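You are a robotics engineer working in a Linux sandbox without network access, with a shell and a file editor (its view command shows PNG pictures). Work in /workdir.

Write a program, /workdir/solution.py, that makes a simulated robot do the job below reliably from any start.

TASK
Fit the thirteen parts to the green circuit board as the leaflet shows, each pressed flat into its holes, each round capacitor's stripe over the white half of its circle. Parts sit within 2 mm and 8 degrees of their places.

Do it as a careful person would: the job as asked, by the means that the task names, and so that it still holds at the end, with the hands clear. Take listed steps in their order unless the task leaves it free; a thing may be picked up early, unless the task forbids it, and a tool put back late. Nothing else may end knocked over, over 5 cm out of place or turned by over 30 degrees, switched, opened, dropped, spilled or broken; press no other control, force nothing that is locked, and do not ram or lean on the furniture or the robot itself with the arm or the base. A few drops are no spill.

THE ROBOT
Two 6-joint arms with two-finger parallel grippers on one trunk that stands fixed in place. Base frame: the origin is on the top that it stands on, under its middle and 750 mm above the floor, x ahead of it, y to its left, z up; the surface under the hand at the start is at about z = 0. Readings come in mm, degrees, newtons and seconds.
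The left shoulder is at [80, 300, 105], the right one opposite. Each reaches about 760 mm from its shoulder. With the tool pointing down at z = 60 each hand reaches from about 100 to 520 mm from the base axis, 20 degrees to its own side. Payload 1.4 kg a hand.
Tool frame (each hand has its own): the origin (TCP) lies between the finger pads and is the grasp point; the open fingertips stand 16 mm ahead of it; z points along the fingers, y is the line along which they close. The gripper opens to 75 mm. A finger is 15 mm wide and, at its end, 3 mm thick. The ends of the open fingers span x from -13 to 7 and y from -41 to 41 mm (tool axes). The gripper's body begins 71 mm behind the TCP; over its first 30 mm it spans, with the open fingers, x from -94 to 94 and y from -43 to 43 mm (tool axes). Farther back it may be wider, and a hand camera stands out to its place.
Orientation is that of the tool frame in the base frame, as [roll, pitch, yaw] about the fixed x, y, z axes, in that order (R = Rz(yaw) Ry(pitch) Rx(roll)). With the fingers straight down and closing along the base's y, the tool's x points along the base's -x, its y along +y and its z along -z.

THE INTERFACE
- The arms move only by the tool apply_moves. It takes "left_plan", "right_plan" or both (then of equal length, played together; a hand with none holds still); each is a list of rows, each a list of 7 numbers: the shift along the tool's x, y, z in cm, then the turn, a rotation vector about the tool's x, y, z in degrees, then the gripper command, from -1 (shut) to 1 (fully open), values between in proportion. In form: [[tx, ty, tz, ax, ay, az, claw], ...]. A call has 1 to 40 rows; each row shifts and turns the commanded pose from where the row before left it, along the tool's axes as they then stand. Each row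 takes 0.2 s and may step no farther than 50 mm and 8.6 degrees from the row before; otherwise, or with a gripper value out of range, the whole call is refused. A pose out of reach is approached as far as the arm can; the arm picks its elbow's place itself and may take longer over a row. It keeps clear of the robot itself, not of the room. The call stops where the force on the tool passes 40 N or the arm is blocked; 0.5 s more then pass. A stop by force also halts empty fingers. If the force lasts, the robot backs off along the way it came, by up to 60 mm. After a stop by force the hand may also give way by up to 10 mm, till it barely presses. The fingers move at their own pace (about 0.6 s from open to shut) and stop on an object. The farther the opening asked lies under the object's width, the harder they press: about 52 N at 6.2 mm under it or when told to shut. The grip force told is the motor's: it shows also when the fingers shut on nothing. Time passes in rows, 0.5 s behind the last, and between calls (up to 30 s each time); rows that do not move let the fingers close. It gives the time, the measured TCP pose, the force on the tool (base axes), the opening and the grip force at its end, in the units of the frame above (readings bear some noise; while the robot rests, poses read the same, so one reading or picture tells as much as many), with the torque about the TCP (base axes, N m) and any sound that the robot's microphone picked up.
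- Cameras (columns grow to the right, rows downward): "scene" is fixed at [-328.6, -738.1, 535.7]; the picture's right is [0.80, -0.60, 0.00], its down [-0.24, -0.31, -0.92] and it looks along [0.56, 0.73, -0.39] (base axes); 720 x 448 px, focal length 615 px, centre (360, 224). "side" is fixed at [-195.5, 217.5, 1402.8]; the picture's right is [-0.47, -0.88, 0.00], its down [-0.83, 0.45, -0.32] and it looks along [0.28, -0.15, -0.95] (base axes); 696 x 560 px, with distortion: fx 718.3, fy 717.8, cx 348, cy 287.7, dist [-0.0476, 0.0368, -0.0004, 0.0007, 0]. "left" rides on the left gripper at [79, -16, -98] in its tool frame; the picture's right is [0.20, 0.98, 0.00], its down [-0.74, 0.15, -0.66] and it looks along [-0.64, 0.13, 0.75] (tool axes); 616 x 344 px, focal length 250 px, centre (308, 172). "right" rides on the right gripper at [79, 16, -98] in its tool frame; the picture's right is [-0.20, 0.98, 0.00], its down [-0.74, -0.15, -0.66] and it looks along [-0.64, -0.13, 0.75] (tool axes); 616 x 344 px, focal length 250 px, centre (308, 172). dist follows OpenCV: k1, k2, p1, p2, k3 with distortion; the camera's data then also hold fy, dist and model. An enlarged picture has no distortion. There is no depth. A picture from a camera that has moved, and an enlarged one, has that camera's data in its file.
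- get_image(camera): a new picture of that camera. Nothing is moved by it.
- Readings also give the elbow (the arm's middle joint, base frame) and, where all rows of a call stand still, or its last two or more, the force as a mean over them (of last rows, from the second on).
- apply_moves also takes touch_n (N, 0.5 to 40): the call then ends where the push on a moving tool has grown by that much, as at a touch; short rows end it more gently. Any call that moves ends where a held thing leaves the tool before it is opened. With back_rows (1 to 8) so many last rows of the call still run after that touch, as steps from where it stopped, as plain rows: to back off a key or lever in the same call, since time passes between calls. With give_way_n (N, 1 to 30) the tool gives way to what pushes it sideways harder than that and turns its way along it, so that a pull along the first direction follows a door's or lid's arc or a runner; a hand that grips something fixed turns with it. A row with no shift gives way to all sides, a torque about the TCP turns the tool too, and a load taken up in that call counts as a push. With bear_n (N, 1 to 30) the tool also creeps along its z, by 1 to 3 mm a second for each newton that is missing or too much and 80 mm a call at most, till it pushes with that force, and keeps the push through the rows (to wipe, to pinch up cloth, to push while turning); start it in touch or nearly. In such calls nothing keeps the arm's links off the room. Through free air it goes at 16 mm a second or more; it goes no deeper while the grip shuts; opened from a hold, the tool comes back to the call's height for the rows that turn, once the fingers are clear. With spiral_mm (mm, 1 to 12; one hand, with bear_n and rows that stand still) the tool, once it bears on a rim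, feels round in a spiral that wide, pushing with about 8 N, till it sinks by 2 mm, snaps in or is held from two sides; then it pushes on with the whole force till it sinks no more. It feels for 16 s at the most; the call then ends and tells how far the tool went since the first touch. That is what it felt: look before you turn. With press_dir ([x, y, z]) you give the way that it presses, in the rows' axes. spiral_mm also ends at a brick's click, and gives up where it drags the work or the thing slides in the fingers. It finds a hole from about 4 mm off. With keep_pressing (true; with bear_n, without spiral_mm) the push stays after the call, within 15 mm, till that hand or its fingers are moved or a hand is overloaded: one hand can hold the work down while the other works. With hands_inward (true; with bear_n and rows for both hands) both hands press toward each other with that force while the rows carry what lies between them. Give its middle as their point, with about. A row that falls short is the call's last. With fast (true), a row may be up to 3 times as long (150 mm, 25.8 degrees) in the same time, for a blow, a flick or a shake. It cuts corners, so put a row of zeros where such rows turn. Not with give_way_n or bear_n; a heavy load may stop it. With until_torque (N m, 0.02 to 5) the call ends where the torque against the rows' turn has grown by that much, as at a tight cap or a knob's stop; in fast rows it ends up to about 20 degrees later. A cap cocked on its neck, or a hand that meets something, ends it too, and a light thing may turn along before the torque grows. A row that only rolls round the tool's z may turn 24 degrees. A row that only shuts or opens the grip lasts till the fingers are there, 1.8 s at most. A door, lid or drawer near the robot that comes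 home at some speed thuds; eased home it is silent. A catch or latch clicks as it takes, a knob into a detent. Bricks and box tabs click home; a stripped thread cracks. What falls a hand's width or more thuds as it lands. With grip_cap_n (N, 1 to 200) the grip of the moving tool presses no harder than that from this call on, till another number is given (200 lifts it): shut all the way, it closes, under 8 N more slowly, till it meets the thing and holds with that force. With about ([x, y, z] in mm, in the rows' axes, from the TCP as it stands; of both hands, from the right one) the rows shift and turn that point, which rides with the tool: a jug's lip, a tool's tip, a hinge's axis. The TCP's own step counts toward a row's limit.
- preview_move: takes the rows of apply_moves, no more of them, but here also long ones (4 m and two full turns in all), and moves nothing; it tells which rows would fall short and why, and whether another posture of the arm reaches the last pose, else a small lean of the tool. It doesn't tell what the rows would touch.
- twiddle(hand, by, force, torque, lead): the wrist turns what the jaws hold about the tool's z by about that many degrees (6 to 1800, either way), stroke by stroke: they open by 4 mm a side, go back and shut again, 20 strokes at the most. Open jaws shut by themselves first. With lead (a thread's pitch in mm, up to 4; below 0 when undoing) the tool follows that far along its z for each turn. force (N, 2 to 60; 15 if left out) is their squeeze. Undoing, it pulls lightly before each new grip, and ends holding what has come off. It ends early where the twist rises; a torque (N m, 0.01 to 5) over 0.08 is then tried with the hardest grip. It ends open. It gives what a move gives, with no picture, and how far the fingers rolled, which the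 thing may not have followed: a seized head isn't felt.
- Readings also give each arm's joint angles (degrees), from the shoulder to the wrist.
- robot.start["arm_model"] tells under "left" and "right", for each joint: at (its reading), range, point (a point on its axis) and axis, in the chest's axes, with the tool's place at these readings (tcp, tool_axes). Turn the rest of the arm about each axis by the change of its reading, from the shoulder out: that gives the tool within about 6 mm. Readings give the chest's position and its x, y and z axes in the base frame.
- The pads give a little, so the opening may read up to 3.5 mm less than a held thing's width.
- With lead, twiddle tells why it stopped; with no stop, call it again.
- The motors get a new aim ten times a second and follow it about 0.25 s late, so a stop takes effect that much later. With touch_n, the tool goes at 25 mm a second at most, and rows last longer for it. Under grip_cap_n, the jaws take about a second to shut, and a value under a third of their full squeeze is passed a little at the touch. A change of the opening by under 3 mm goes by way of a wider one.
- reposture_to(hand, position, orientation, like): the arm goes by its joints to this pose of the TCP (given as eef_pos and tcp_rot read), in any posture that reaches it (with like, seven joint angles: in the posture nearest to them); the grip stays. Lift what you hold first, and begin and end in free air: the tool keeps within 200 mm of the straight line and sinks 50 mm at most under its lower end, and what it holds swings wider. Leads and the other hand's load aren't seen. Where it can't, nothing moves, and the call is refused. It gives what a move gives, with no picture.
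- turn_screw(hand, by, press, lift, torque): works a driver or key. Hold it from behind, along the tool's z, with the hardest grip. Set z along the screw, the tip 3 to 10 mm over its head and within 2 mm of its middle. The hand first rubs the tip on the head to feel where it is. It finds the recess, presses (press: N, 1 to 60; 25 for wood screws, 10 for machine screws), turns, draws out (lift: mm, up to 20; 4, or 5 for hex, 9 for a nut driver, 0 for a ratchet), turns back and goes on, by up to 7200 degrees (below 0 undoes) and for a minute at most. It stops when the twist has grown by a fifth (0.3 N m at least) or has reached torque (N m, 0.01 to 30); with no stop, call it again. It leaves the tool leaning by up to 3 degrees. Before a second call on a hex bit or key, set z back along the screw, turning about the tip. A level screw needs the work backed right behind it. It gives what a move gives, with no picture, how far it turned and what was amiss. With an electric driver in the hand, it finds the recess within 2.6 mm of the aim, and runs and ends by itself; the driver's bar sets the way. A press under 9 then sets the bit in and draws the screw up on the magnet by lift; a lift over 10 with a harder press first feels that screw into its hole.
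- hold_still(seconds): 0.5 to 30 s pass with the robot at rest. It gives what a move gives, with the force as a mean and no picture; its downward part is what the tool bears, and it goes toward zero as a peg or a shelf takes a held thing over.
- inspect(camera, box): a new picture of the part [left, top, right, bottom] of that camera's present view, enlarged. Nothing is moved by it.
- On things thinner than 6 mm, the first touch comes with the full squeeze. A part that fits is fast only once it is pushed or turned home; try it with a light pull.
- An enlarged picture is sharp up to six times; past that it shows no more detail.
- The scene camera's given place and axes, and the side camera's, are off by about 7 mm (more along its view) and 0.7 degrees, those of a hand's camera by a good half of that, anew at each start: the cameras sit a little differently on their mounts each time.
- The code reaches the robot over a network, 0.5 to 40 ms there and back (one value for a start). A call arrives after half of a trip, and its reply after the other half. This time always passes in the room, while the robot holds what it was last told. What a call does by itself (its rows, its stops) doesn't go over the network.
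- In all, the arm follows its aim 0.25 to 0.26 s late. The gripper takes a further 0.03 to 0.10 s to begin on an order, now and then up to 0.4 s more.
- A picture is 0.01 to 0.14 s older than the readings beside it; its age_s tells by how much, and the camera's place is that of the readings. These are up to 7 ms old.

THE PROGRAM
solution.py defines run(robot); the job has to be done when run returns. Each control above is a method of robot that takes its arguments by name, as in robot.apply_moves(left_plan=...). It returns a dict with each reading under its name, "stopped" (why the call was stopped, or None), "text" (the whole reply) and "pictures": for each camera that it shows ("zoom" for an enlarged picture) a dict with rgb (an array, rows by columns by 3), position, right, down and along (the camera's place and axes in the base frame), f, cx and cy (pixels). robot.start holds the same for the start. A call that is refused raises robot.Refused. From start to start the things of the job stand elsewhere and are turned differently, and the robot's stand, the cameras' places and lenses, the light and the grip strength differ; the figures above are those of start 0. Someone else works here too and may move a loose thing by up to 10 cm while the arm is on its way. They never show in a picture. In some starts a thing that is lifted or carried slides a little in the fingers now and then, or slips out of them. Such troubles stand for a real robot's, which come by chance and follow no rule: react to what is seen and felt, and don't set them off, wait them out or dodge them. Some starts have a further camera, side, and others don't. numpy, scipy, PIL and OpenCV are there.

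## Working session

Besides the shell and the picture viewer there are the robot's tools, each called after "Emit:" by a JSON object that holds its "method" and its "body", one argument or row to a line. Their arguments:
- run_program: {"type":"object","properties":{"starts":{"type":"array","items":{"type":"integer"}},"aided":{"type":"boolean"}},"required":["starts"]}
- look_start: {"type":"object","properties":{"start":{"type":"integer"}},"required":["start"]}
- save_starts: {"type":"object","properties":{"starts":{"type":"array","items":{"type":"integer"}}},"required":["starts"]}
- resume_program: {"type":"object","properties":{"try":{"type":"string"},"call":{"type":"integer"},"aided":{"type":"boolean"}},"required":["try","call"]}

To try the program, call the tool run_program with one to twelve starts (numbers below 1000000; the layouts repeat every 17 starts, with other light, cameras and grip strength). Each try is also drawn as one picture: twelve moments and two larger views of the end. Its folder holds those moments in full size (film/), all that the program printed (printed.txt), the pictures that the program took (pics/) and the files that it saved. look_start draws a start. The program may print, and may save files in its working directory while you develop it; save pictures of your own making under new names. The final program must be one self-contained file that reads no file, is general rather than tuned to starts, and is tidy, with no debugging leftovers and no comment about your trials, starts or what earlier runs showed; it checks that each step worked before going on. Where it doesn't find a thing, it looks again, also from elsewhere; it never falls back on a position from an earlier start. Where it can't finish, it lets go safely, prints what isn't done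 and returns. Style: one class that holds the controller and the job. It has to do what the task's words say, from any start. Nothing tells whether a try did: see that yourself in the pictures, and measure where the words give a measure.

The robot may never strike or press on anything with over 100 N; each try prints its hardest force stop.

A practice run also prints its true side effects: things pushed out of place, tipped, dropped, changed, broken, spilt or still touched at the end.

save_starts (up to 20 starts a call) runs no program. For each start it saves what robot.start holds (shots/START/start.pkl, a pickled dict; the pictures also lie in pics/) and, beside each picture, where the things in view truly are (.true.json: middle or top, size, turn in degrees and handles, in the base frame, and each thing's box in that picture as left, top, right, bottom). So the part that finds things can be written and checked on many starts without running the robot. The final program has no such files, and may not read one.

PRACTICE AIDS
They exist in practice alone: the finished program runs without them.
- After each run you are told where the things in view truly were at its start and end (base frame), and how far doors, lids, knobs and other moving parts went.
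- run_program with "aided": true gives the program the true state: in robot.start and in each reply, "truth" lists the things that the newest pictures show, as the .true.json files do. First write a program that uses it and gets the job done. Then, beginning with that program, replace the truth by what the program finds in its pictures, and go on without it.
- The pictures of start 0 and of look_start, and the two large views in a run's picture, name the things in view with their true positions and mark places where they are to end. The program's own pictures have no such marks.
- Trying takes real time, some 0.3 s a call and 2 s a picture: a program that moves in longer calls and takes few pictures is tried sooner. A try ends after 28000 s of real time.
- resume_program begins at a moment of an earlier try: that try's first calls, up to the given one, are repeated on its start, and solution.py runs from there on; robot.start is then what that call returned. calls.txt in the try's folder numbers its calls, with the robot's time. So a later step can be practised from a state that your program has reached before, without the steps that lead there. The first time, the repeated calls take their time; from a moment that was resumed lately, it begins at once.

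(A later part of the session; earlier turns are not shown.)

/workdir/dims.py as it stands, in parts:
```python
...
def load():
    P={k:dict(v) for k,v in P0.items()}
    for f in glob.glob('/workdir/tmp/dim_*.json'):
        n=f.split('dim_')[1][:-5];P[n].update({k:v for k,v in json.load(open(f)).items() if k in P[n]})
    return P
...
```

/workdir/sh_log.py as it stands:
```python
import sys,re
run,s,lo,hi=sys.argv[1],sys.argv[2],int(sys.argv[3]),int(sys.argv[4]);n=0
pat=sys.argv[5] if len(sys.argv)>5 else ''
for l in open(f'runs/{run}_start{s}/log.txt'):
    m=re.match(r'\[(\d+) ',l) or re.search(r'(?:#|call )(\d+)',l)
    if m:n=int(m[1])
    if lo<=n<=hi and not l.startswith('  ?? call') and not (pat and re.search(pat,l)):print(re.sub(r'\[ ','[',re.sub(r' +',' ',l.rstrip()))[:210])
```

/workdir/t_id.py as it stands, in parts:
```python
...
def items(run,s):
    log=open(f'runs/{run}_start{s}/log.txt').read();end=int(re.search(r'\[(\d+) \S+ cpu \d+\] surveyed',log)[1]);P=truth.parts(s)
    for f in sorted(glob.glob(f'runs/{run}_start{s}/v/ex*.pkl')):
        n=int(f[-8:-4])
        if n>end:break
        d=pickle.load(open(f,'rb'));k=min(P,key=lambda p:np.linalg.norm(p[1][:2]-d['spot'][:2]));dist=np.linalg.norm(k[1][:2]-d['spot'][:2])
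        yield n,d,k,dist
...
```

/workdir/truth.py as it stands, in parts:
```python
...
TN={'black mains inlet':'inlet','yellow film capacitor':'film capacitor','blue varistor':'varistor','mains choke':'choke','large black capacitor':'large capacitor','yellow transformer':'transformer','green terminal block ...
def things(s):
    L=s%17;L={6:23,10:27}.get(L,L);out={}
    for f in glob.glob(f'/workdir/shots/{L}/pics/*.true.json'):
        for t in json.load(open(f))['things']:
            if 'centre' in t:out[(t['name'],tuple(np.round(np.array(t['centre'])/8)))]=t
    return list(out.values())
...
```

View /workdir/runs/027_start57/film.png

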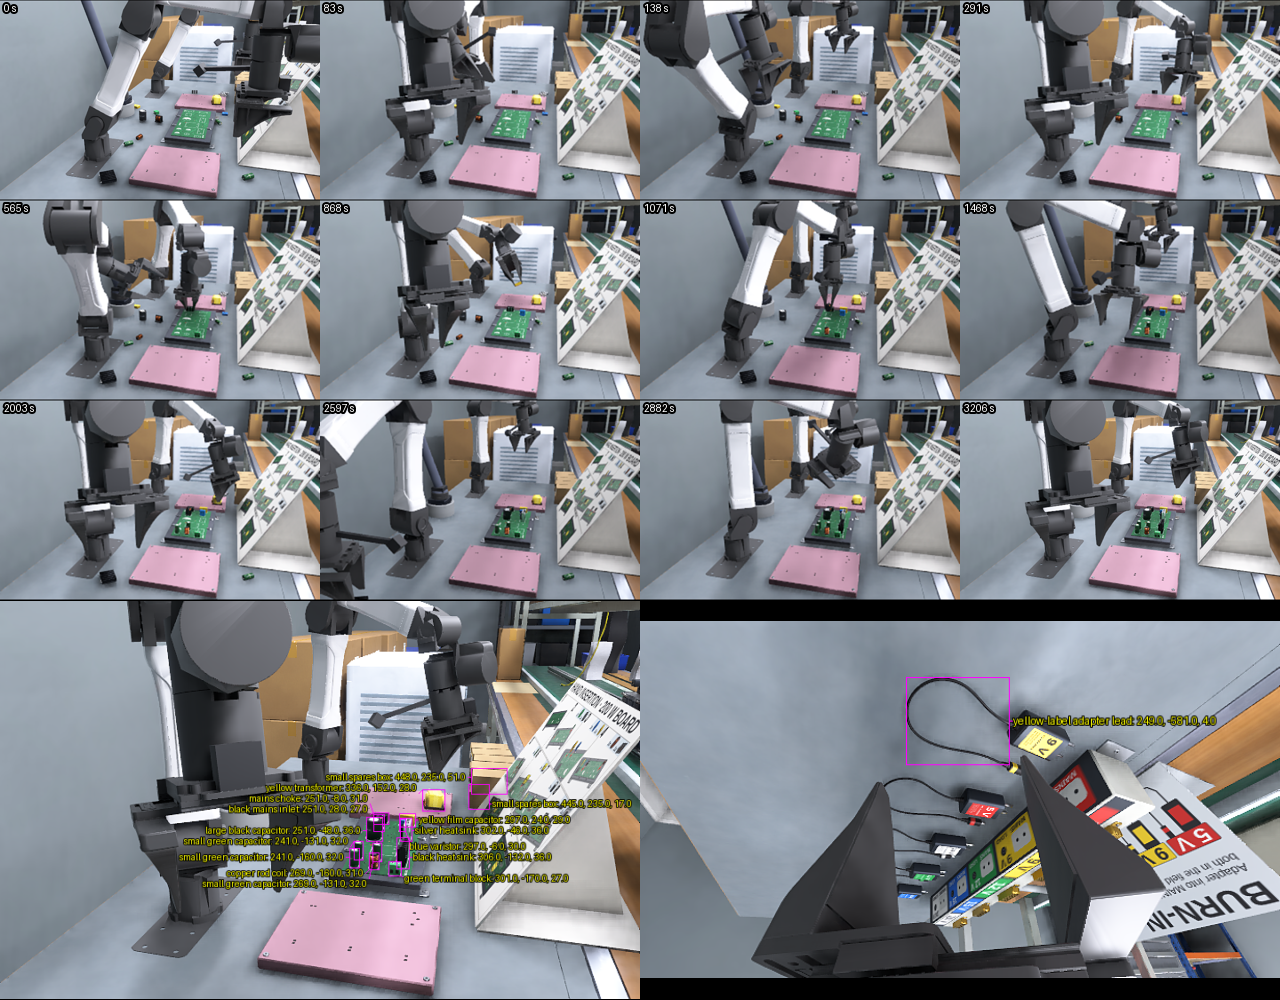

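```bash
cd /workdir && export OMP_NUM_THREADS=1 && cat truth.py; ls shots; python3 - <<'E'
import json,glob
f=sorted(glob.glob('shots/6/pics/*.true.json'))
print(f)
for x in json.load(open(f[-1])) if isinstance(json.load(open(f[-1])),list) else json.load(open(f[-1])).items(): print(str(x)[:260])
E
```

```text
import json,glob,numpy as np
TN={'black mains inlet':'inlet','yellow film capacitor':'film capacitor','blue varistor':'varistor','mains choke':'choke','large black capacitor':'large capacitor','yellow transformer':'transformer','green terminal block':'terminal','copper rod coil':'coil','small green capacitor':'small capacitor','silver heat sink':'silver heat sink','black heat sink':'black heat sink'}
def things(s):
    L=s%17;L={6:23,10:27}.get(L,L);out={}
    for f in glob.glob(f'/workdir/shots/{L}/pics/*.true.json'):
        for t in json.load(open(f))['things']:
            if 'centre' in t:out[(t['name'],tuple(np.round(np.array(t['centre'])/8)))]=t
    return list(out.values())
def parts(s):return [(TN[t['name']],np.array(t['centre']),t.get('tilt')) for t in things(s) if t['name'] in TN]
if __name__=='__main__':
    for s in range(17):
        p=parts(s);l=[t for t in things(s) if t['name']=='leaflet'];print(s,len(p),[(t['centre'],t['size'],t['yaw'],t.get('tilt')) for t in l])
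0
1
11
12
13
14
15
16
2
23
27
3
4
5
7
8
9
[]Traceback (most recent call last):
  File "<stdin>", line 4, in <module>
IndexError: list index out of range
```

```bash
cd /workdir && export OMP_NUM_THREADS=1 && cat src/c_parts.py src/f_board.py
```

```text
# ---------------------------------------------------------------- the parts and the fingers

# For each kind: the size of its body, its pins, the paint that marks it out, and whether it is round.
# A part's origin is the middle of its underside; fitted, its axes are the board's.
KINDS = {"terminal": ((12, 16, 15), ((-2, -3.8), (-2, 3.8)), "green", False),
         "inlet": ((16, 24, 15), ((5, -4.3), (5, 4.3)), "dark", False),
         "varistor": ((8, 18, 20), ((0, -3.8), (0, 3.8)), "blue", False),
         "film capacitor": ((10, 26, 19), ((0, -11), (0, 11)), "yellow", False),
         "coil": ((13.2, 13.2, 22), ((-3, 0), (3, 0)), "copper", True),
         "choke": ((24, 18, 23.5), ((-6.5, -5), (6.5, -5), (-6.5, 5), (6.5, 5)), "copper", False),
         "small capacitor": ((12.6, 12.6, 25), ((-2.5, 0), (2.5, 0)), "green", True),
         "transformer": ((36, 38, 30), ((-8, 15), (8, 15), (-13, -15), (13, -15)), "yellow", False),
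         "large capacitor": ((25, 25, 32), ((-5, 0), (5, 0)), "dark", True),
         "silver heat sink": ((36, 14, 32), ((-14, 1), (14, 1), (0, -4.6)), "metal", False),
         "black heat sink": ((36, 14, 32), ((-14, 1), (14, 1), (0, -4.6)), "dark", False)}
STRIPE = 36.0


def capacitor_model(radius, height, disc, sleeve, stripe, legs):
    """A can with a crimped rim and a bright lid, its stripe toward -x."""
    can = [(radius - 0.55, 2.75), (radius, 3.6), (radius, height - 0.75), (radius - 0.75, height)]
    rim = [(radius - 0.75, 0.0), (radius, 0.75), (radius, 2.0), (radius - 0.55, 2.75)]
    pieces = [piece(lathe(can), sleeve), piece(lathe(rim), sleeve, crease=0.0),
              piece(lathe([(disc, height - 1), (disc, height + 0.15)]), "light", 1.2, 1.2, False)]
    marks = []
    for out in axis_rot(2, [180 - STRIPE, 180 + STRIPE])[:, :, 0]:
        side, lid = out * (radius + 0.1), UP * (height + 0.1)
        marks += [mark(side + 3.8 * UP, side + (height - 0.8) * UP, out), mark(lid + disc * out, lid + (radius - 0.8) * out, UP)]
    model = build_model(pieces + legs, marks)
    x, y, z = model.spots[:, :3].T
    out = np.hypot(x, y)
    model.spots[(x < -out * np.cos(np.radians(STRIPE))) & (out > disc) & (z > 0.2), 7] = PAINTS.index(stripe)
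    return model


def part_model(name):
    """What a kind of part looks like."""
    legs, paint = pins(*KINDS[name][1]), KINDS[name][2]
    if name == "small capacitor":
        return capacitor_model(6.4, 25.2, 4.0, paint, "cream", legs)
    if name == "large capacitor":
        return capacitor_model(12.5, 32.1, 7.8, paint, "light", legs)
    if name == "film capacitor":
        pieces = [piece(bevelled(5.02, 13.05, (0, 19.35), 0.8), paint)]
    elif name == "varistor":
        pieces = [piece(bevelled(4.02, 9.04, (0, 20.35), 0.8), paint)]
    elif name == "terminal":
        pieces = [piece(bevelled(6.04, 8.05, (0, 15.3), 0.8), paint)]
        for y in (-3.83, 3.83):
            pieces += [piece(lathe([(2.5, 14.5), (2.5, 15.6)], (-2, y, 0), sides=12), "metal", 1.2, 1.2, False),
                       piece(corners((5, 6.15), (y - 2.2, y + 2.2), (2.5, 8.1)), "dark", 1.2, 1.2, False)]
    elif name == "inlet":
        pieces = [piece(bevelled((-1, 8.03), 12.05, (0, 15.2), 0.5), paint),
                  piece(bevelled((-8.03, -1), 12.05, (0, 15.2), 0.25), paint),
                  piece(corners((-8.1, -7), 10.1, (3.0, 13.0)), paint, 0.7, 0.7, False)]
        pieces += [piece(corners((3, 8.25), (y - 1.45, y + 1.45), (0, 15.4)), "metal", 1.2, 0.3, False) for y in (-4.3, 4.3)]
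    elif name == "choke":
        pieces = [piece(bevelled(12.03, 9.03, (0, 3.2), 0.3), "dark"), piece(bevelled(12.1, 2.5, (20.5, 23.55), 0.3), "dark")]
        pieces += [piece(corners((x - 0.5, x + 0.5), 9, (3.2, 20.4)), "dark", 0.7, 0.2) for x in (-8.8, 0, 8.8)]
        pieces += [piece(lathe([(8.1, x - 3.9), (8.1, x + 3.9)], (0, 0, 11.8), 0, 24), paint) for x in (-4.4, 4.4)]
        pieces += [piece(corners((x - 1.2, x + 1.2), 2.5, (3.2, 20.5)), "dark", 0.7, 0.3) for x in (-10.7, 10.7)]
    elif name == "transformer":
        pieces = [piece(bevelled(17, 19, (0, 4.8), 0.4), "dark"), piece(bevelled(18, 13, (4.8, 30.1), 1.2), paint),
                  piece(np.r_[corners(11.1, 12.4, (7, 26.8)), corners(6.5, 17.6, (10, 24))], paint, 0.4, 0.0),
                  piece(lathe([(2.8, 29), (2.8, 30.3)], (-12, -9.25, 0), sides=16), "red", 3.0, 3.0, False)]
    elif name == "coil":
        pieces = [piece(lathe([(6.15, 0), (6.55, 0.4), (6.55, 2.7)]), "dark"),
                  piece(lathe([(6.5, 2.7), (6.5, 18.7)]), paint, crease=0.1),
                  piece(lathe([(4.1, 18.7), (4.1, 21.35), (3.6, 21.85)], sides=24), "dark")]
    else:
        pieces = [piece(bevelled(18, (-2.2, 0.6), (0, 32.15), 0.2), paint), piece(bevelled(7.8, (-6.9, -2.2), (4, 24.2), 0.3), "dark"),
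                  piece(lathe([(2.6, -7.9), (2.6, -6.9)], (0, 0, 19.4), 1, 16), "metal", hides=False)]
        pieces += [piece(corners((x - 0.6, x + 0.6), (0.6, 6.85), (0, 32.15)), paint, 0.5, 0.15) for x in np.linspace(-17.4, 17.4, 7)]
        pieces += [piece(corners((x - 0.5, x + 0.5), (-4.9, -4.3), (0, 4)), "metal", 0.4, 0.0, False) for x in (-5.4, 0, 5.4)]
    return build_model(pieces + legs)


def resting_poses(cloud, weight_at):
    """The poses in which a convex body stays put on a level floor."""
    hull = ConvexHull(cloud)
    poses = []
    for plane in np.unique(hull.equations.round(4), axis=0):
        face = cloud[np.abs(cloud @ plane[:3] + plane[3]) < 0.02]
        axis = np.cross(plane[:3], -UP)
        tilt = np.degrees(np.arccos(np.clip(-plane[2], -1, 1)))
        T = pose(rot(tilt * (unit(axis) if np.linalg.norm(axis) > 1e-6 else np.array([1.0, 0, 0]))), [0, 0, -plane[3]])
        outline = cv2.convexHull(carry(T, face)[:, :2].astype(np.float32))
        if cv2.pointPolygonTest(outline, tuple(carry(T, [weight_at])[0, :2]), True) > 0.3:
            poses.append(T)
    return np.array(poses)


def build_kind(name):
    size, places, paint, is_round = KINDS[name]
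    size = np.array(size, float)
    centre = np.array([0, 0, size[2] / 2])
    flips = [(0, 0, 0), (180, 0, 0)] + ([] if is_round else [(0, 180, 0), (0, 0, 180)])
    twins = twist([(0, 0, 0) + f for f in flips])
    if is_round:
        twins = (twins[:, None] @ pose(axis_rot(2, np.arange(0, 360, 10.0)))).reshape(-1, 4, 4)
        body = lathe([(size[0] / 2, 0), (size[0] / 2, size[2])], sides=12)
    else:
        body = corners(size[0] / 2, size[1] / 2, (0, size[2]))
        for axis in range(3):
            if abs(size[axis - 1] - size[axis - 2]) < 2.5:
                twins = np.concatenate([twins, twins @ turn(90 * np.eye(3)[axis])])
    tips = np.array([(x, y, -PIN_LENGTH) for x, y in places])
    rests = resting_poses(np.r_[body, tips], centre)
    if name == "large capacitor":
        rests = np.concatenate([rests, [shift(0, 0, PIN_LENGTH)] * 4])
    low, high = np.r_[-size[:2] / 2, -PIN_LENGTH], size * (0.5, 0.5, 1)
    cells = np.ceil((high - low) / 14).astype(int)
    middles = low + (np.indices(cells).reshape(3, -1).T + 0.5) * (high - low) / cells
    balls = np.c_[middles, np.full(len(middles), 0.42 * np.linalg.norm((high - low) / cells))]
    either_way = name in ("film capacitor", "varistor", "coil", "choke")
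    return Record(name=name, size=size, centre=centre, paint=paint, round=is_round, striped=is_round and not either_way,
                  body=body, tips=tips, balls=balls, model=part_model(name), twins=shift(centre) @ twins @ shift(-centre),
                  rests=np.concatenate([rests, [np.eye(4)]]), symmetries=pose(axis_rot(2, [0.0, 180.0][:1 + either_way])))


# Cuts through a finger from its tip back: z, least and most x, and y of its inner and outer face beyond half the opening.
FINGER = np.array([(16.0, -4.6, 7.0, 0.0, 1.8), (0.2, -19.0, 7.3, 0.05, 4.4), (-13.0, -29.4, 7.4, 0.7, 6.6),
                   (-31.0, -47.8, 7.6, 1.8, 14.0), (-44.0, -69.0, 7.8, 2.6, 20.0), (-53.0, -94.0, 8.0, 3.2, 24.0),
                   (-70.0, -94.0, 8.0, 4.0, 24.0)])
OPEN = 75.0


def finger_points(width, side, cuts):
    return np.array([(x, side * (width / 2 + y), z) for z, *spans in FINGER[cuts] for x in spans[:2] for y in spans[2:]])


@lru_cache(maxsize=None)
def finger_screen(width):
    """The fingers and the gripper's body as convex bodies in the tool frame."""
    bodies = [finger_points(width, side, cuts) for side in (-1, 1) for cuts in ([0, 1, 2], [2, 3], [3, 4, 5, 6])]
    return bundle([faces_of(b) for b in bodies + [corners((-94, 7), 43, (-95, -62))]])


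# ---------------------------------------------------------------- the board

# The leaflet's steps in their order: a kind of part and its place, in the frame of the board's top face.
STEPS = (("terminal", 100, 26), ("inlet", -98, -24), ("varistor", -64, 22), ("film capacitor", -94, 22),
         ("coil", 90, -6), ("choke", -62, -24), ("small capacitor", 61, -6), ("small capacitor", 61, -34),
         ("small capacitor", 90, -34), ("transformer", 23, 0), ("large capacitor", -22, -24),
         ("silver heat sink", -24, 27), ("black heat sink", 62, 31))
BOARD_HALF, BOARD_HEIGHT = (108.0, 48.0), 22.0
CIRCLES = {"coil": 7.2, "small capacitor": 7.0, "large capacitor": 13.1}


def rectangle(half_x, half_y):
    return np.array([(-half_x, -half_y), (half_x, -half_y), (half_x, half_y), (-half_x, half_y)], float)


def arc(radius, start=0.0, end=360.0):
    a = np.radians(np.linspace(start, end, round(radius ** 0.6 * (end - start) / 40) + 1))
    return radius * np.c_[np.cos(a), np.sin(a)]


def board_lines():
    """The white lines on the board, as pairs of end points."""
    strokes = []
    for name, u, v in STEPS:
        size, places = KINDS[name][:2]
        if name == "coil":
            own = [arc(CIRCLES[name])]
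        elif name in CIRCLES:
            own, places = [arc(CIRCLES[name], -84, 84)], places[1:]
        else:
            own = [rectangle(size[0] / 2 + 0.5, size[1] / 2 + (1.5 if "sink" in name else 0.5))[[0, 1, 2, 3, 0]]]
        strokes += [stroke + (u, v) for stroke in own + [arc(1.4) + place for place in places]]
    ends = np.concatenate([np.stack([stroke[:-1], stroke[1:]], 1) for stroke in strokes])
    return np.pad(ends, ((0, 0), (0, 0), (0, 1)))


def board_model():
    lines = board_lines()
    return Record(edges=np.concatenate([mark(*ends, UP) for ends in lines]), middle=np.zeros(3), lines=lines, line_width=0.8, swell=1e-3,
                  body=bundle([faces_of(corners(*BOARD_HALF, (-1.6, -0.1)))]))


def flatten(view, frame, half, grain, image=None):
    """A view's picture as it lies on the plane z = 0 of a frame: columns along x, rows along y."""
    back = inv(view.camera) @ frame
    lens = np.array([[view.f, 0, view.centre[0]], [0, view.f, view.centre[1]], [0, 0, 1]])
    grid = np.array([[grain, 0, grain / 2 - half[0]], [0, grain, grain / 2 - half[1]], [0, 0, 1]])
    plane = back[:3, [0, 1, 3]] @ grid
    size = round(2 * half[0] / grain), round(2 * half[1] / grain)
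    flat = cv2.warpPerspective(view.rgb if image is None else image, lens @ plane, size, flags=cv2.INTER_LINEAR | cv2.WARP_INVERSE_MAP)
    flat[plane[2, 0] * np.arange(size[0]) + plane[2, 1] * np.arange(size[1])[:, None] + plane[2, 2] < 20] = 0
    return flat


def green_of(rgb):
    red, green, blue = np.moveaxis(rgb.astype(np.float32) + 4, -1, 0)
    return (green > 1.25 * red) & (green > 1.05 * blue)


def board_candidates(view):
    """Rough poses of the large green patches in a view."""
    frame, half, grain = shift(300, 100, BOARD_HEIGHT), (300, 700), 3.0
    green = cv2.morphologyEx(green_of(flatten(view, frame, half, grain)).astype(np.uint8), cv2.MORPH_CLOSE, np.ones((5, 5)))
    poses = []
    for outline in cv2.findContours(green, cv2.RETR_EXTERNAL, cv2.CHAIN_APPROX_SIMPLE)[0]:
        if 5000 < cv2.contourArea(outline) * grain ** 2 < 45000:
            centre, sides, angle = cv2.minAreaRect(outline)
            place = frame @ shift(*((np.array(centre) + 0.5) * grain - half), 0)
            poses += [place @ turn(0, 0, angle + 90 * (sides[1] > sides[0]) + flip) for flip in (0, 180)]
    return poses


def match_print(model, view, guess, reach):
    """The pose near a guess at which the board's print best covers the white lines on green in a view."""
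    grain, half = 1.5, np.array([114, 54])
    drawing = np.zeros(8 * half[::-1], np.uint8)
    cv2.polylines(drawing, np.round((model.lines[..., :2] + half) * 4).astype(np.int32), False, 255, 2)
    drawing = cv2.resize(drawing, None, fx=1 / 6, fy=1 / 6, interpolation=cv2.INTER_AREA)

    def lines(image):
        return cv2.GaussianBlur(np.minimum(cv2.morphologyEx(image, cv2.MORPH_TOPHAT, np.ones((5, 5))), 50).astype(np.float32), (0, 0), 1.1)

    pattern = lines(drawing)
    pattern -= cv2.GaussianBlur(pattern, (0, 0), 4)
    smooth = cv2.GaussianBlur(view.rgb, (0, 0), max(0.3, 0.4 * grain * view.f / distance(view.camera, guess)))
    toward = unit(view.camera[:3, 3] - guess[:3, 3]) * distance(view.camera, guess)
    best = (-np.inf, guess)
    for scale in (-0.05, 0.0, 0.05):
        for angle in np.arange(-3, 4) * 2.5:
            frame = shift(scale * toward) @ guess @ turn(0, 0, angle)
            flat = flatten(view, frame, half + reach, grain, smooth)
            near_green = cv2.blur(green_of(flat).astype(np.float32), (7, 7)) > 0.2
            _, score, _, at = cv2.minMaxLoc(cv2.matchTemplate(lines(flat[..., 0]) * near_green, pattern, cv2.TM_CCORR))
            best = max(best, (score, frame @ shift(*(np.array(at) * grain - reach), 0)), key=lambda pair: pair[0])
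    return best[1]


FAR = ((7.0, 3.5, 2.0), (4.5, 2.2, 1.2))


def locate_board(model, view, guess, reach):
    """The board's pose as a view shows it, from a guess that may be off by reach mm."""
    rough = match_print(model, view, guess, reach)
    loose = np.diag(1 / np.array([15.0, 15, 15, 4, 4, 4]) ** 2)
    blur = max(0.15, 0.35 * distance(view.camera, guess) / view.f)
    return refine(model, rough, [view], FAR + WIDE + ((1.5, 2 * blur, blur),) * 2, (rough, loose))
```

```bash
cd /workdir && export OMP_NUM_THREADS=1 && python3 - <<'E'
from truth import *
for s in range(17):
    T=things(s)
    b=[t for t in T if 'circuit' in t['name']]
    pl=[t for t in T if 'pink' in t['name'] or 'foam' in t['name'] or 'plate' in t['name']]
    print(s,[(t['name'],t['centre'],t['size'],t['yaw']) for t in b+pl])
    for t in T:
        if t['name'] in TN and t['centre'][2]>17:print('     ',t['name'],t['centre'],'yaw',t.get('yaw'),'tilt',t.get('tilt'),t['size'])
E
```

```text
0 []
      large black capacitor [173.0, 55.0, 18.0] yaw -27.0 tilt 0 [25.0, 25.0, 37.0]
      yellow transformer [338.0, 73.0, 21.0] yaw 179.0 tilt 17 [36.0, 38.0, 34.0]
1 []
      yellow film capacitor [289.0, 259.0, 19.0] yaw -145.0 tilt 90 [10.0, 26.0, 24.0]
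      large black capacitor [334.0, 457.0, 18.0] yaw 60.0 tilt 0 [25.0, 25.0, 37.0]
2 []
3 []
      blue varistor [313.0, 417.0, 18.0] yaw 91.0 tilt 90 [8.0, 18.0, 24.0]
      large black capacitor [140.0, 141.0, 18.0] yaw -15.0 tilt 0 [25.0, 25.0, 37.0]
      yellow transformer [269.0, 274.0, 20.0] yaw 91.0 tilt 22 [36.0, 38.0, 34.0]
4 []
      large black capacitor [87.0, 781.0, 18.0] yaw -8.0 tilt 0 [25.0, 25.0, 37.0]
      yellow transformer [339.0, 633.0, 27.0] yaw 180.0 tilt 0 [36.0, 38.0, 34.0]
5 []
      black mains inlet [335.0, 479.0, 20.0] yaw -173.0 tilt 0 [16.0, 24.0, 20.0]
      large black capacitor [110.0, 399.0, 18.0] yaw 30.0 tilt 0 [25.0, 25.0, 37.0]
6 []
      large black capacitor [101.0, -48.0, 18.0] yaw -36.0 tilt 0 [25.0, 25.0, 37.0]
      yellow transformer [334.0, 152.0, 27.0] yaw -80.0 tilt 0 [36.0, 38.0, 34.0]
7 []
      large black capacitor [128.0, 376.0, 18.0] yaw 104.0 tilt 0 [25.0, 25.0, 37.0]
      small green capacitor [186.0, -159.0, 25.0] yaw 46.0 tilt 0 [13.0, 13.0, 30.0]
8 []
      large black capacitor [115.0, 385.0, 18.0] yaw 12.0 tilt 0 [25.0, 25.0, 37.0]
      silver heat sink [268.0, 608.0, 21.0] yaw -21.0 tilt 90 [36.0, 14.0, 37.0]
9 []
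      yellow film capacitor [347.0, 284.0, 19.0] yaw 141.0 tilt 90 [10.0, 26.0, 24.0]
      large black capacitor [135.0, 45.0, 18.0] yaw 64.0 tilt 0 [25.0, 25.0, 37.0]
      black heat sink [303.0, -114.0, 18.0] yaw 21.0 tilt 97 [36.0, 14.0, 37.0]
      green terminal block [358.0, -181.0, 20.0] yaw 145.0 tilt 0 [12.0, 16.0, 20.0]
      copper rod coil [222.0, -172.0, 23.0] yaw -180.0 tilt 3 [13.0, 13.0, 26.0]
10 []
      yellow film capacitor [317.0, 414.0, 19.0] yaw -84.0 tilt 90 [10.0, 26.0, 24.0]
      large black capacitor [123.0, 198.0, 18.0] yaw -42.0 tilt 0 [25.0, 25.0, 37.0]
11 []
      large black capacitor [331.0, 473.0, 18.0] yaw 170.0 tilt 0 [25.0, 25.0, 37.0]
      small green capacitor [257.0, -115.0, 20.0] yaw -171.0 tilt 90 [13.0, 13.0, 30.0]
12 []
      large black capacitor [26.0, 166.0, 18.0] yaw -123.0 tilt 0 [25.0, 25.0, 37.0]
      small green capacitor [188.0, -177.0, 25.0] yaw -37.0 tilt 1 [13.0, 13.0, 30.0]
13 []
      small green capacitor [251.0, -347.0, 20.0] yaw -29.0 tilt 90 [13.0, 13.0, 30.0]
14 []
      large black capacitor [164.0, 38.0, 18.0] yaw -58.0 tilt 0 [25.0, 25.0, 37.0]
      silver heat sink [266.0, 40.0, 21.0] yaw 62.0 tilt 90 [36.0, 14.0, 37.0]
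      black heat sink [231.0, -302.0, 18.0] yaw 0.0 tilt 15 [36.0, 14.0, 37.0]
      copper rod coil [272.0, -372.0, 23.0] yaw 18.0 tilt 4 [13.0, 13.0, 26.0]
15 []
      large black capacitor [150.0, 146.0, 18.0] yaw -3.0 tilt 0 [25.0, 25.0, 37.0]
      yellow transformer [339.0, 233.0, 27.0] yaw 180.0 tilt 0 [36.0, 38.0, 34.0]
16 []
      large black capacitor [258.0, 839.0, 18.0] yaw 159.0 tilt 0 [25.0, 25.0, 37.0]
      small green capacitor [215.0, 204.0, 20.0] yaw -2.0 tilt 90 [13.0, 13.0, 30.0]
```

```bash
cd /workdir && export OMP_NUM_THREADS=1 && python3 sh_log.py 027 56 485 575 'fit|land' | cut -c1-250; echo; python3 sh_log.py 027 58 966 1040 'fit|land' | cut -c1-250; echo;  python3 sh_log.py 027 60 340 385 'fit|land' | cut -c1-250; python3 sh_log.py 027 60 616 645 'fit|land' | cut -c1-250
```

```text
[485 592s cpu 75] done terminal
[485 592s cpu 75] ========= inlet
 plan left cost 0.1 at [343. 472. 22.] up [0.01 0.01 1. ] tip [-0. -2. 5.] lean 1 open 30
[485 592s cpu 75] pick
 grasp opening 15.0 of 16.0 force 58
 trail call 494 left [-0.21 3.5 4.77 -6.02 -0.4 -0.38] q [-24.14 15.73 107.3 61.65 92.95 -105.25]
 trail call 495 left [-0.59 5.63 7.58 -9.8 -0.82 -0.74] q [-24.59 17.51 104.61 64.56 92.1 -105.75]
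 TROUBLE Missing the inlet is stuck @ ['advance', 'take', 'take', 'pick', 'pick']
[505 616s cpu 76] examine [344. 473. 21.] inlet [343. 473. 19.] up [0.05 0.03 1. ] sup 0.73 col -0.01 score 173 lead 25.7
 plan left cost 1.0 at [343. 473. 22.] up [0.05 0.03 1. ] tip [-0.6 0. 5.9] lean 17 open 38
[505 616s cpu 76] pick
 grasp opening 22.9 of 24.0 force 57
 trail call 514 left [0. 3.57 4.87 -6.19 0.05 -0.18] q [-32.87 12.1 111.11 44.84 83.57 -23.32]
 trail call 515 left [-0.02 5.91 7.27 -9.16 0.39 -0.67] q [-32.55 14.14 107.9 48.66 84.04 -23.62]
 TROUBLE Missing the inlet is stuck @ ['advance', 'take', 'take', 'pick', 'pick']
[525 640s cpu 77] examine [343. 474. 21.] inlet [343. 473. 19.] up [-0.01 0.03 1. ] sup 0.74 col -0.08 score 185 lead 25.3
 plan left cost 3.4 at [343. 473. 21.] up [-0.01 0.03 1. ] tip [-0. -7. 2.1] lean 8 open 30
[525 640s cpu 77] pick
 grasp opening 15.1 of 16.0 force 56
 trail call 534 left [-0.55 3.5 4.79 -6.51 -1.05 -0.55] q [-20.97 13.71 112.77 54.92 99.87 -102.86]
 !! call 535 apply_moves stopped: stopped in row 9 (left hand): the force on the tool passed its limit at 41 N (the readings are from after the stop); the commanded pose is now the measured one | time_s: 655.6 
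 TROUBLE Trouble the left arm was stopped @ ['advance', 'take', 'take', 'pick', 'pick', 'rise', 'glide', 'glide', 'follow', 'follow']
 trail call 537 left [-0.46 4.35 5.9 -7.76 -0.81 -0.55] q [-22.21 15.84 109.08 59.16 97.53 -103.92]
[537 658s cpu 77] put_down left
 !! call 539 apply_moves stopped: stopped in row 4 (left hand): the force on the tool passed its limit at 55 N (the readings are from after the stop); the commanded pose is now the measured one | time_s: 661.3 
 trail call 541 left [-0.08 7.37 1.91 -3.7 -0.33 1.53] q [-21.82 18.86 105.09 63.21 98.01 -101.84]
 TROUBLE NoWay the left arm was stopped @ ['advance', 'bring', 'bring', 'put_down', 'put_down', 'approach', 'travel', 'run_along']
 trail call 543 left [-0.63 4.01 6.25 -8.22 -1.07 -0.71] q [-22.77 19.25 104.02 64.48 96.36 -102.99]
[543 666s cpu 79] put_down left
 !! call 545 apply_moves stopped: stopped in row 4 (left hand): the force on the tool passed its limit at 48 N (the readings are from after the stop); the commanded pose is now the measured one | time_s: 668.5 
 trail call 547 left [-1.77 4.08 5.58 -7.25 -3.36 -2.7 ] q [-23.91 19.32 103.35 65.45 94.07 -104.98]
 TROUBLE NoWay the left arm was stopped @ ['advance', 'bring', 'bring', 'put_down', 'put_down', 'approach', 'travel', 'run_along']
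 trail call 549 left [-0.41 4.33 5.93 -7.81 -0.58 -0.54] q [-24.19 20.28 101.92 66.96 93.67 -105.2 ]
[549 673s cpu 80] put_down left
[561 690s cpu 82] examine [133. -14. 12.] inlet [136. -11. 8.] up [0.33 0. 0.94] sup 0.73 col 0.53 score 264 lead 27.0
 plan left cost 0.1 at [137. -12. 10.] up [0.33 0. 0.94] tip [1.2 -0. 3. ] lean 9 open 38
[561 690s cpu 83] pick
 grasp opening 22.9 of 24.0 force 57
[571 702s cpu 83] insert left tip [0.2 0.1 2.4] z [-0.17 0.01 -0.98]

 roll #966 [-0. -0.01 -0.03] sup 0.72 col 0.38 slides [0.02 0.01 -0. -0.02]
 MEASURED small capacitor [0.18 -0.05 -0.06 -0.13 -0.26 -1.62]
[966 1277s cpu 106] done small capacitor
[966 1277s cpu 106] ========= small capacitor
 plan right cost 0.0 at [183. -164. 26.] up [0. -0. 1.] tip [-1.6 -1.1 12. ] lean 0 open 27
[966 1277s cpu 107] pick
 grasp opening 11.2 of 12.6 force 53
 trail call 973 right [0. 2.96 6.09 -7.63 -0.23 0.05] q [50.47 -4.82 129.04 59.46 86.8 -29.77]
 !! call 974 apply_moves stopped: stopped in row 9 (right hand): the held thing left the tool; the commanded pose is now the measured one | time_s: 1290.8 ; left_eef_pos: [208.6, 528.6, 174.9] ; left_tcp_rot: [
 TROUBLE Trouble the small capacitor has left the right fingers @ ['advance', 'take', 'take', 'pick', 'pick', 'rise', 'glide', 'glide', 'follow', 'follow', 'check_hold']
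[982 1298s cpu 107] examine [190. -154. 84.] small capacitor [184. -164. 25.] up [-0.01 -0.01 1. ] sup 0.80 col 0.01 score 110 lead 19.4
 plan right cost 0.0 at [184. -164. 27.] up [-0.01 -0.01 1. ] tip [0. 0. 13.5] lean 1 open 27
[982 1298s cpu 109] pick
 grasp opening 11.0 of 12.6 force 53
 trail call 991 right [-0.22 2.46 6.32 -7.66 -0.65 -0.32] q [57.47 -11.19 133.41 61.14 86.6 -70.81]
 !! call 992 apply_moves stopped: stopped in row 6 (right hand): the force on the tool passed its limit at 45 N (the readings are from after the stop); the commanded pose is now the measured one | time_s: 1312.
 TROUBLE Trouble the right arm was stopped @ ['advance', 'take', 'take', 'pick', 'pick', 'rise', 'glide', 'glide', 'follow', 'follow']
 !! call 994 apply_moves stopped: stopped in row 7 (right hand): the force on the tool passed its limit at 40 N (the readings are from after the stop); the commanded pose is now the measured one | time_s: 1315.
[995 1316s cpu 109] present right
 TROUBLE Trouble the small capacitor doesn't show in the right hand @ ['advance', 'bring', 'bring', 'present', 'present', 'regard_held']
[998 1322s cpu 109] present right
 TROUBLE Trouble the small capacitor doesn't show in the right hand @ ['advance', 'bring', 'bring', 'present', 'present', 'regard_held']
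[1001 1324s cpu 109] present right
 TROUBLE Trouble the small capacitor doesn't show in the right hand @ ['advance', 'bring', 'bring', 'present', 'present', 'regard_held']
[1004 1326s cpu 109] put_down right
[1016 1342s cpu 110] examine [140. 17. 17.] small capacitor [127. 27. 5.] up [-0.97 -0.22 0.02] sup 0.66 col 0.68 score 163 lead 43.7
 plan right cost 3.8 at [129. 25. 5.] up [-0.97 -0.22 0.02] tip [1.3 0.3 -0.8] lean 19 open 27
[1016 1342s cpu 112] pick
 grasp opening 11.0 of 12.6 force 54
[1027 1358s cpu 112] hand_over right cost 2.2 taken tip [-0.5 -1.9 15. ] z [0. 0. -1.]
 trail call 1032 left [1.35 -0.52 2.71 0.71 -1.13 1.89] q [98.13 15.71 96.96 39.04 122.06 -85.51]
 trail call 1034 left [2.16 -0.55 2.82 0.2 1.19 1.69] q [95.8 18.71 97.05 34.63 119.96 -87.61]
 trail call 1037 left [2.16 -0.76 3.48 -1.95 0.95 0.28] q [94.26 21.25 98.26 30.89 119.46 -88.52]
 TROUBLE Trouble the left fingers did not get to their place @ ['advance', 'bring', 'bring', 'hand_over', 'hand_over', 'dock', 'dock']
[1039 1382s cpu 113] hand_over right cost 2.2 taken tip [-0.5 -1.9 15. ] z [0. 0. -1.]

 grasp opening 14.8 of 16.0 force 54
 trail call 348 right [0.05 3.35 5.14 -6.56 -0.02 0.5 ] q [26.09 10.09 114.04 46.69 108.84 54.2 ]
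 !! call 349 apply_moves stopped: stopped in row 9 (right hand): the force on the tool passed its limit at 41 N (the readings are from after the stop); the commanded pose is now the measured one | time_s: 415.5
 TROUBLE Trouble the right arm was stopped @ ['advance', 'take', 'take', 'pick', 'pick', 'rise', 'glide', 'glide', 'follow', 'follow']
 trail call 351 right [-0.25 4.18 6.3 -7.99 -0.5 0.16] q [25.39 13.12 109.81 51.33 107.76 54.87]
[351 418s cpu 48] present right
 PRESENTED turn [-0.7 -1.42 0.29]
[357 427s cpu 49] insert right tip [2.8 -0.4 2.8] z [-0.36 0.01 -0.93]
 lookouts 70 [0.79 0.77 0.76]
 trail call 366 left [-1.22 1.04 -2.69 1.4 -1.88 1.32] q [64.91 -18.17 124.33 35.27 105.45 -70.46]
 across depth -1.69 side 0.02 turn [-0.23 0.21 0.29]
 across depth -0.05 side 0.07 turn [0.24 0.1 -0.17]
[616 752s cpu 63] done film capacitor
[616 752s cpu 63] ========= coil
 plan right cost 0.0 at [232. -165. 25.] up [-0.05 -0.01 1. ] tip [0. 0. 9.] lean 3 open 27
[616 752s cpu 64] pick
 grasp opening 11.7 of 13.2 force 54
 trail call 629 right [0.43 2.59 5.45 -6.77 0.45 0.48] q [24.39 -8.87 132.05 56.82 87. 64.32]
 !! call 630 apply_moves stopped: stopped in row 7 (right hand): the force on the tool passed its limit at 44 N (the readings are from after the stop); the commanded pose is now the measured one | time_s: 774.6
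 TROUBLE Trouble the right arm was stopped @ ['advance', 'take', 'take', 'pick', 'pick', 'rise', 'glide', 'glide', 'follow', 'follow']
 !! call 632 apply_moves stopped: stopped in row 7 (right hand): the force on the tool passed its limit at 40 N (the readings are from after the stop); the commanded pose is now the measured one | time_s: 777.3
[633 778s cpu 65] present right
 roll #639 [0.02 0.63 173.05] sup 0.71 col 0.81 slides [-0. 0. 4.8 1.26]
 PRESENTED turn [0.11 -0.33 93.94]
[639 788s cpu 65] insert right tip [-0.2 0.5 9. ] z [-0.01 0. -1. ]
```

```bash
cd /workdir && sed -n 95,191p src/a_geom.py; cat src/n_calibrate.py; cat build.py; cat ed.py
```

```text
def wrap(degrees):
    return (degrees + 180.0) % 360.0 - 180.0


# ---------------------------------------------------------------- the arms

BASE_X, BASE_Y, SHOULDER_X, SHOULDER_Z = 60.0, 300.0, 20.0, 105.0
UPPER_ARM, FOREARM, WRIST = 264.0, (245.0, 60.0), 74.0
WRIST_TO_TCP = np.array([44.0, 0.0, 166.3])
JOINT_LOW = np.array([-148.0, -88.0, 2.0, -88.0, 2.0, -118.0])
JOINT_HIGH = np.array([173.0, 118.0, 175.0, 88.0, 178.0, 118.0])
JOINT_COLUMNS = [0, 1, 3, 4, 5, 6]
TOOL_AXES = np.array([[0.0, 0.0, 1.0], [0.0, 1.0, 0.0], [-1.0, 0.0, 0.0]])
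TOOL_DOWN = np.diag([-1.0, 1.0, -1.0])
STIFFNESS = np.array([1.3, 1.3, 1.3, 0.17, 0.17, 0.17])


def axis_rot(axis, degrees):
    a = np.radians(degrees)
    c, s = np.cos(a), np.sin(a)
    i, j = (axis + 1) % 3, (axis + 2) % 3
    R = np.zeros(np.shape(a) + (3, 3))
    R[..., axis, axis], R[..., i, i], R[..., j, j], R[..., j, i], R[..., i, j] = 1.0, c, c, s, -s
    return R


def chain(hand, q):
    """Tool pose, a point on each joint's axis, and the axes, at the joint angles q."""
    q = np.asarray(q, float)
    s = SIDE[hand]
    R0 = axis_rot(2, -s * q[..., 0])
    R1 = R0 @ axis_rot(1, q[..., 1])
    R2 = R0 @ axis_rot(1, q[..., 1] + q[..., 2] - 90)
    R3 = R0 @ axis_rot(1, q[..., 1] + q[..., 2] + q[..., 3] - 90)
    R4 = R3 @ axis_rot(2, s * (q[..., 4] - 90))
    R5 = R4 @ axis_rot(0, -s * q[..., 5]) @ TOOL_AXES
    base = np.broadcast_to([BASE_X, s * BASE_Y, SHOULDER_Z], R0.shape[:-1])
    shoulder = base + SHOULDER_X * R0[..., 0]
    elbow = shoulder + UPPER_ARM * R1[..., 2]
    pitch = elbow + FOREARM[0] * R2[..., 0] + FOREARM[1] * R2[..., 2]
    wrist = pitch + WRIST * R3[..., 0]
    points = np.stack([base, shoulder, elbow, pitch, wrist, wrist], -2)
    axes = np.stack([-s * R0[..., 2], R0[..., 1], R0[..., 1], R0[..., 1], s * R3[..., 2], -s * R4[..., 0]], -2)
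    return pose(R5, wrist + R5 @ WRIST_TO_TCP), points, axes


def forward(hand, q):
    return chain(hand, q)[0]


def inverse(hand, T):
    """Joint angles of tool poses, and how far these lie inside the joints' ranges (below 0: outside)."""
    s = SIDE[hand]
    R = T[..., :3, :3]
    wrist = T[..., :3, 3] - R @ WRIST_TO_TCP - [BASE_X, s * BASE_Y, SHOULDER_Z]
    yaw = np.degrees(np.arctan2(wrist[..., 1], wrist[..., 0]))
    local = axis_rot(2, -yaw) @ R @ TOOL_AXES.T
    swing = np.degrees(np.arcsin(np.clip(local[..., 1, 0], -1, 1)))
    pitch = 70 + wrap(np.degrees(np.arctan2(-local[..., 2, 0], local[..., 0, 0])) - 70)
    roll = np.degrees(np.arctan2(-local[..., 1, 2], local[..., 1, 1]))
    out = np.hypot(wrist[..., 0], wrist[..., 1]) - SHOULDER_X - WRIST * np.cos(np.radians(pitch))
    rise = wrist[..., 2] + WRIST * np.sin(np.radians(pitch))
    fore = np.hypot(*FOREARM)
    cosine = (out ** 2 + rise ** 2 - UPPER_ARM ** 2 - fore ** 2) / (2 * UPPER_ARM * fore)
    bend = np.arccos(np.clip(cosine, -1, 1))
    lean = np.degrees(np.arctan2(out, rise) - np.arctan2(fore * np.sin(bend), UPPER_ARM + fore * np.cos(bend)))
    elbow = np.degrees(bend + np.arctan2(FOREARM[1], FOREARM[0]))
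    q = np.stack([-s * yaw, lean, elbow, pitch + 90 - lean - elbow, 90 + s * swing, -s * roll], -1)
    room = np.minimum(q - JOINT_LOW, JOINT_HIGH - q).min(-1)
    return q, np.minimum(room, np.where(np.abs(cosine) < 1, np.degrees(bend) - 12, -1e3 * np.abs(cosine)))


def gravity_torque(hand, q):
    """Rough torque (N m) of the arm's own weight about each joint."""
    T, points, axes = chain(hand, q)
    grip = carry(T, [[-40, 0, -85]])[..., 0, :]
    centres = [(points[..., k, :] + points[..., k + 1, :]) / 2 for k in (1, 2, 3)] + [points[..., 5, :], grip]
    torque = np.zeros(np.shape(q))
    for last, (mass, centre) in enumerate(zip((1.2, 0.9, 0.45, 0.4, 0.6), centres), 2):
        lever = np.cross(centre[..., None, :] - points, -UP)
        torque[..., :last] += 9.81e-3 * mass * (lever * axes).sum(-1)[..., :last]
    return torque


def push_leads(hand, q, point, force):
    """How far the soft joints' commands must lead for a point of the tool frame to push with a force."""
    T, points, axes = chain(hand, q)
    return np.cross(axes, carry(T, [point]) - points) @ force / 1000 / STIFFNESS


def camera_mount(hand):
    """The hand camera's designed pose in the tool frame."""
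    s = SIDE[hand]
    right = unit([0.2030 * s, 0.9792, 0.0])
    along = unit([-0.6429, 0.1333 * s, 0.7543])
    along = unit(along - right * (along @ right))
    return pose(np.stack([right, np.cross(along, right), along], 1), [79.0, -16.0 * s, -98.0])

    # ------------------------------------------------------------ finding the board, and the arms' errors by it

    def withdraw(self):
        """Bring both hands back from where they start."""
        for hand in HANDS:
            self.resume(hand)
            back = inverse(hand, pose(TOOL_DOWN, [250, self.reading(hand)[1, 3], 140]))[0]
            self.follow(hand, [back])
            self.rest(hand)

    def sight_board(self, hand, guess, reach):
        """Look at the board and keep what that tells; False if it doesn't show."""
        view = self.look(hand, guess[:3, 3], 150 + reach)
        fit = locate_board(self.print_model, view, guess, reach)
        if fit and fit.support > 0.45 and fit.length > 250:
            self.sightings.append(sighting(view, fit))
            self.board = fit.pose if self.board is None else self.board
            return True
        return False

    def learn_errors(self):
        self.board, errors = fit_errors(self.sightings, self.board, {hand: self.arm[hand].errors for hand in HANDS})
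        self.arm = {hand: arm_model(hand, errors[hand]) for hand in HANDS}

    def find_board(self):
        for y in (150, 400, -150, 0, 280, -350, 550):
            hand = "left" if y > 0 else "right"
            q, eyes = self.viewpoints(hand, corners(60, 150, 0.0) + (270, y, 0), 260, 360, (55, 90), 6000)
            if len(q):
                self.rest(OTHER[hand])
                self.travel(hand, q[np.argmax(eyes[:, 2])])
                if any(self.sight_board(hand, guess, 45) for guess in board_candidates(self.look(hand))):
                    return self.learn_errors()
        raise Trouble("the board was not found")

    def calibrate(self, hand, count=20):
        """Look at the board from many different postures."""
        self.rest(OTHER[hand])
        points = carry(self.board, [(u, v, 0) for _, u, v in STEPS])
        q = self.viewpoints(hand, points, 150, 520, (28, 90), 16000, 24.0)[0]
        spaced, apart, todo = q / (15, 20, 25, 30, 30, 45), np.full(len(q), 1e9), []
        for _ in range(min(count, len(q))):
            k = np.argmax(apart)
            apart = np.minimum(apart, np.linalg.norm(spaced - spaced[k], axis=1))
            todo.append(q[k])
        for _ in self.tour(hand, todo):
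            seen = sum(s.hand == hand for s in self.sightings)
            if self.sight_board(hand, self.board, 50 if seen < 3 else 18) and (seen < 4 or seen % 4 == 0):
                self.learn_errors()
        self.learn_errors()
        if sum(s.hand == hand for s in self.sightings) < 5:
            raise Trouble(f"the {hand} camera saw too little of the board")
import glob,sys
s=''.join(open(f).read() for f in sorted(glob.glob('/workdir/src/[a-z]_*.py')))
for f in sys.argv[1:]: s+='\n\n'+open(f).read()
open('/workdir/solution.py','w').write(s);compile(s,'solution.py','exec');print(s.count('\n'),'lines')
def sub(f,a,b):
    s=open('/workdir/src/'+f).read();assert s.count(a)==1,(f,a,s.count(a));open('/workdir/src/'+f,'w').write(s.replace(a,b))
def swap(f,name,new):
    """replace a whole def (method or function) by name"""
    import re
    s=open('/workdir/src/'+f).read();m=re.search(r'^( *)def '+name+r'\(',s,re.M);assert m,(f,name);ind=m[1]
    e=re.compile(r'\n+(?='+' {0,%d}'%len(ind)+r'[^ \n])').search(s,m.end());end=e.start() if e else len(s.rstrip('\n'))
    open('/workdir/src/'+f,'w').write(s[:m.start()]+new.strip('\n')+s[end:])
```

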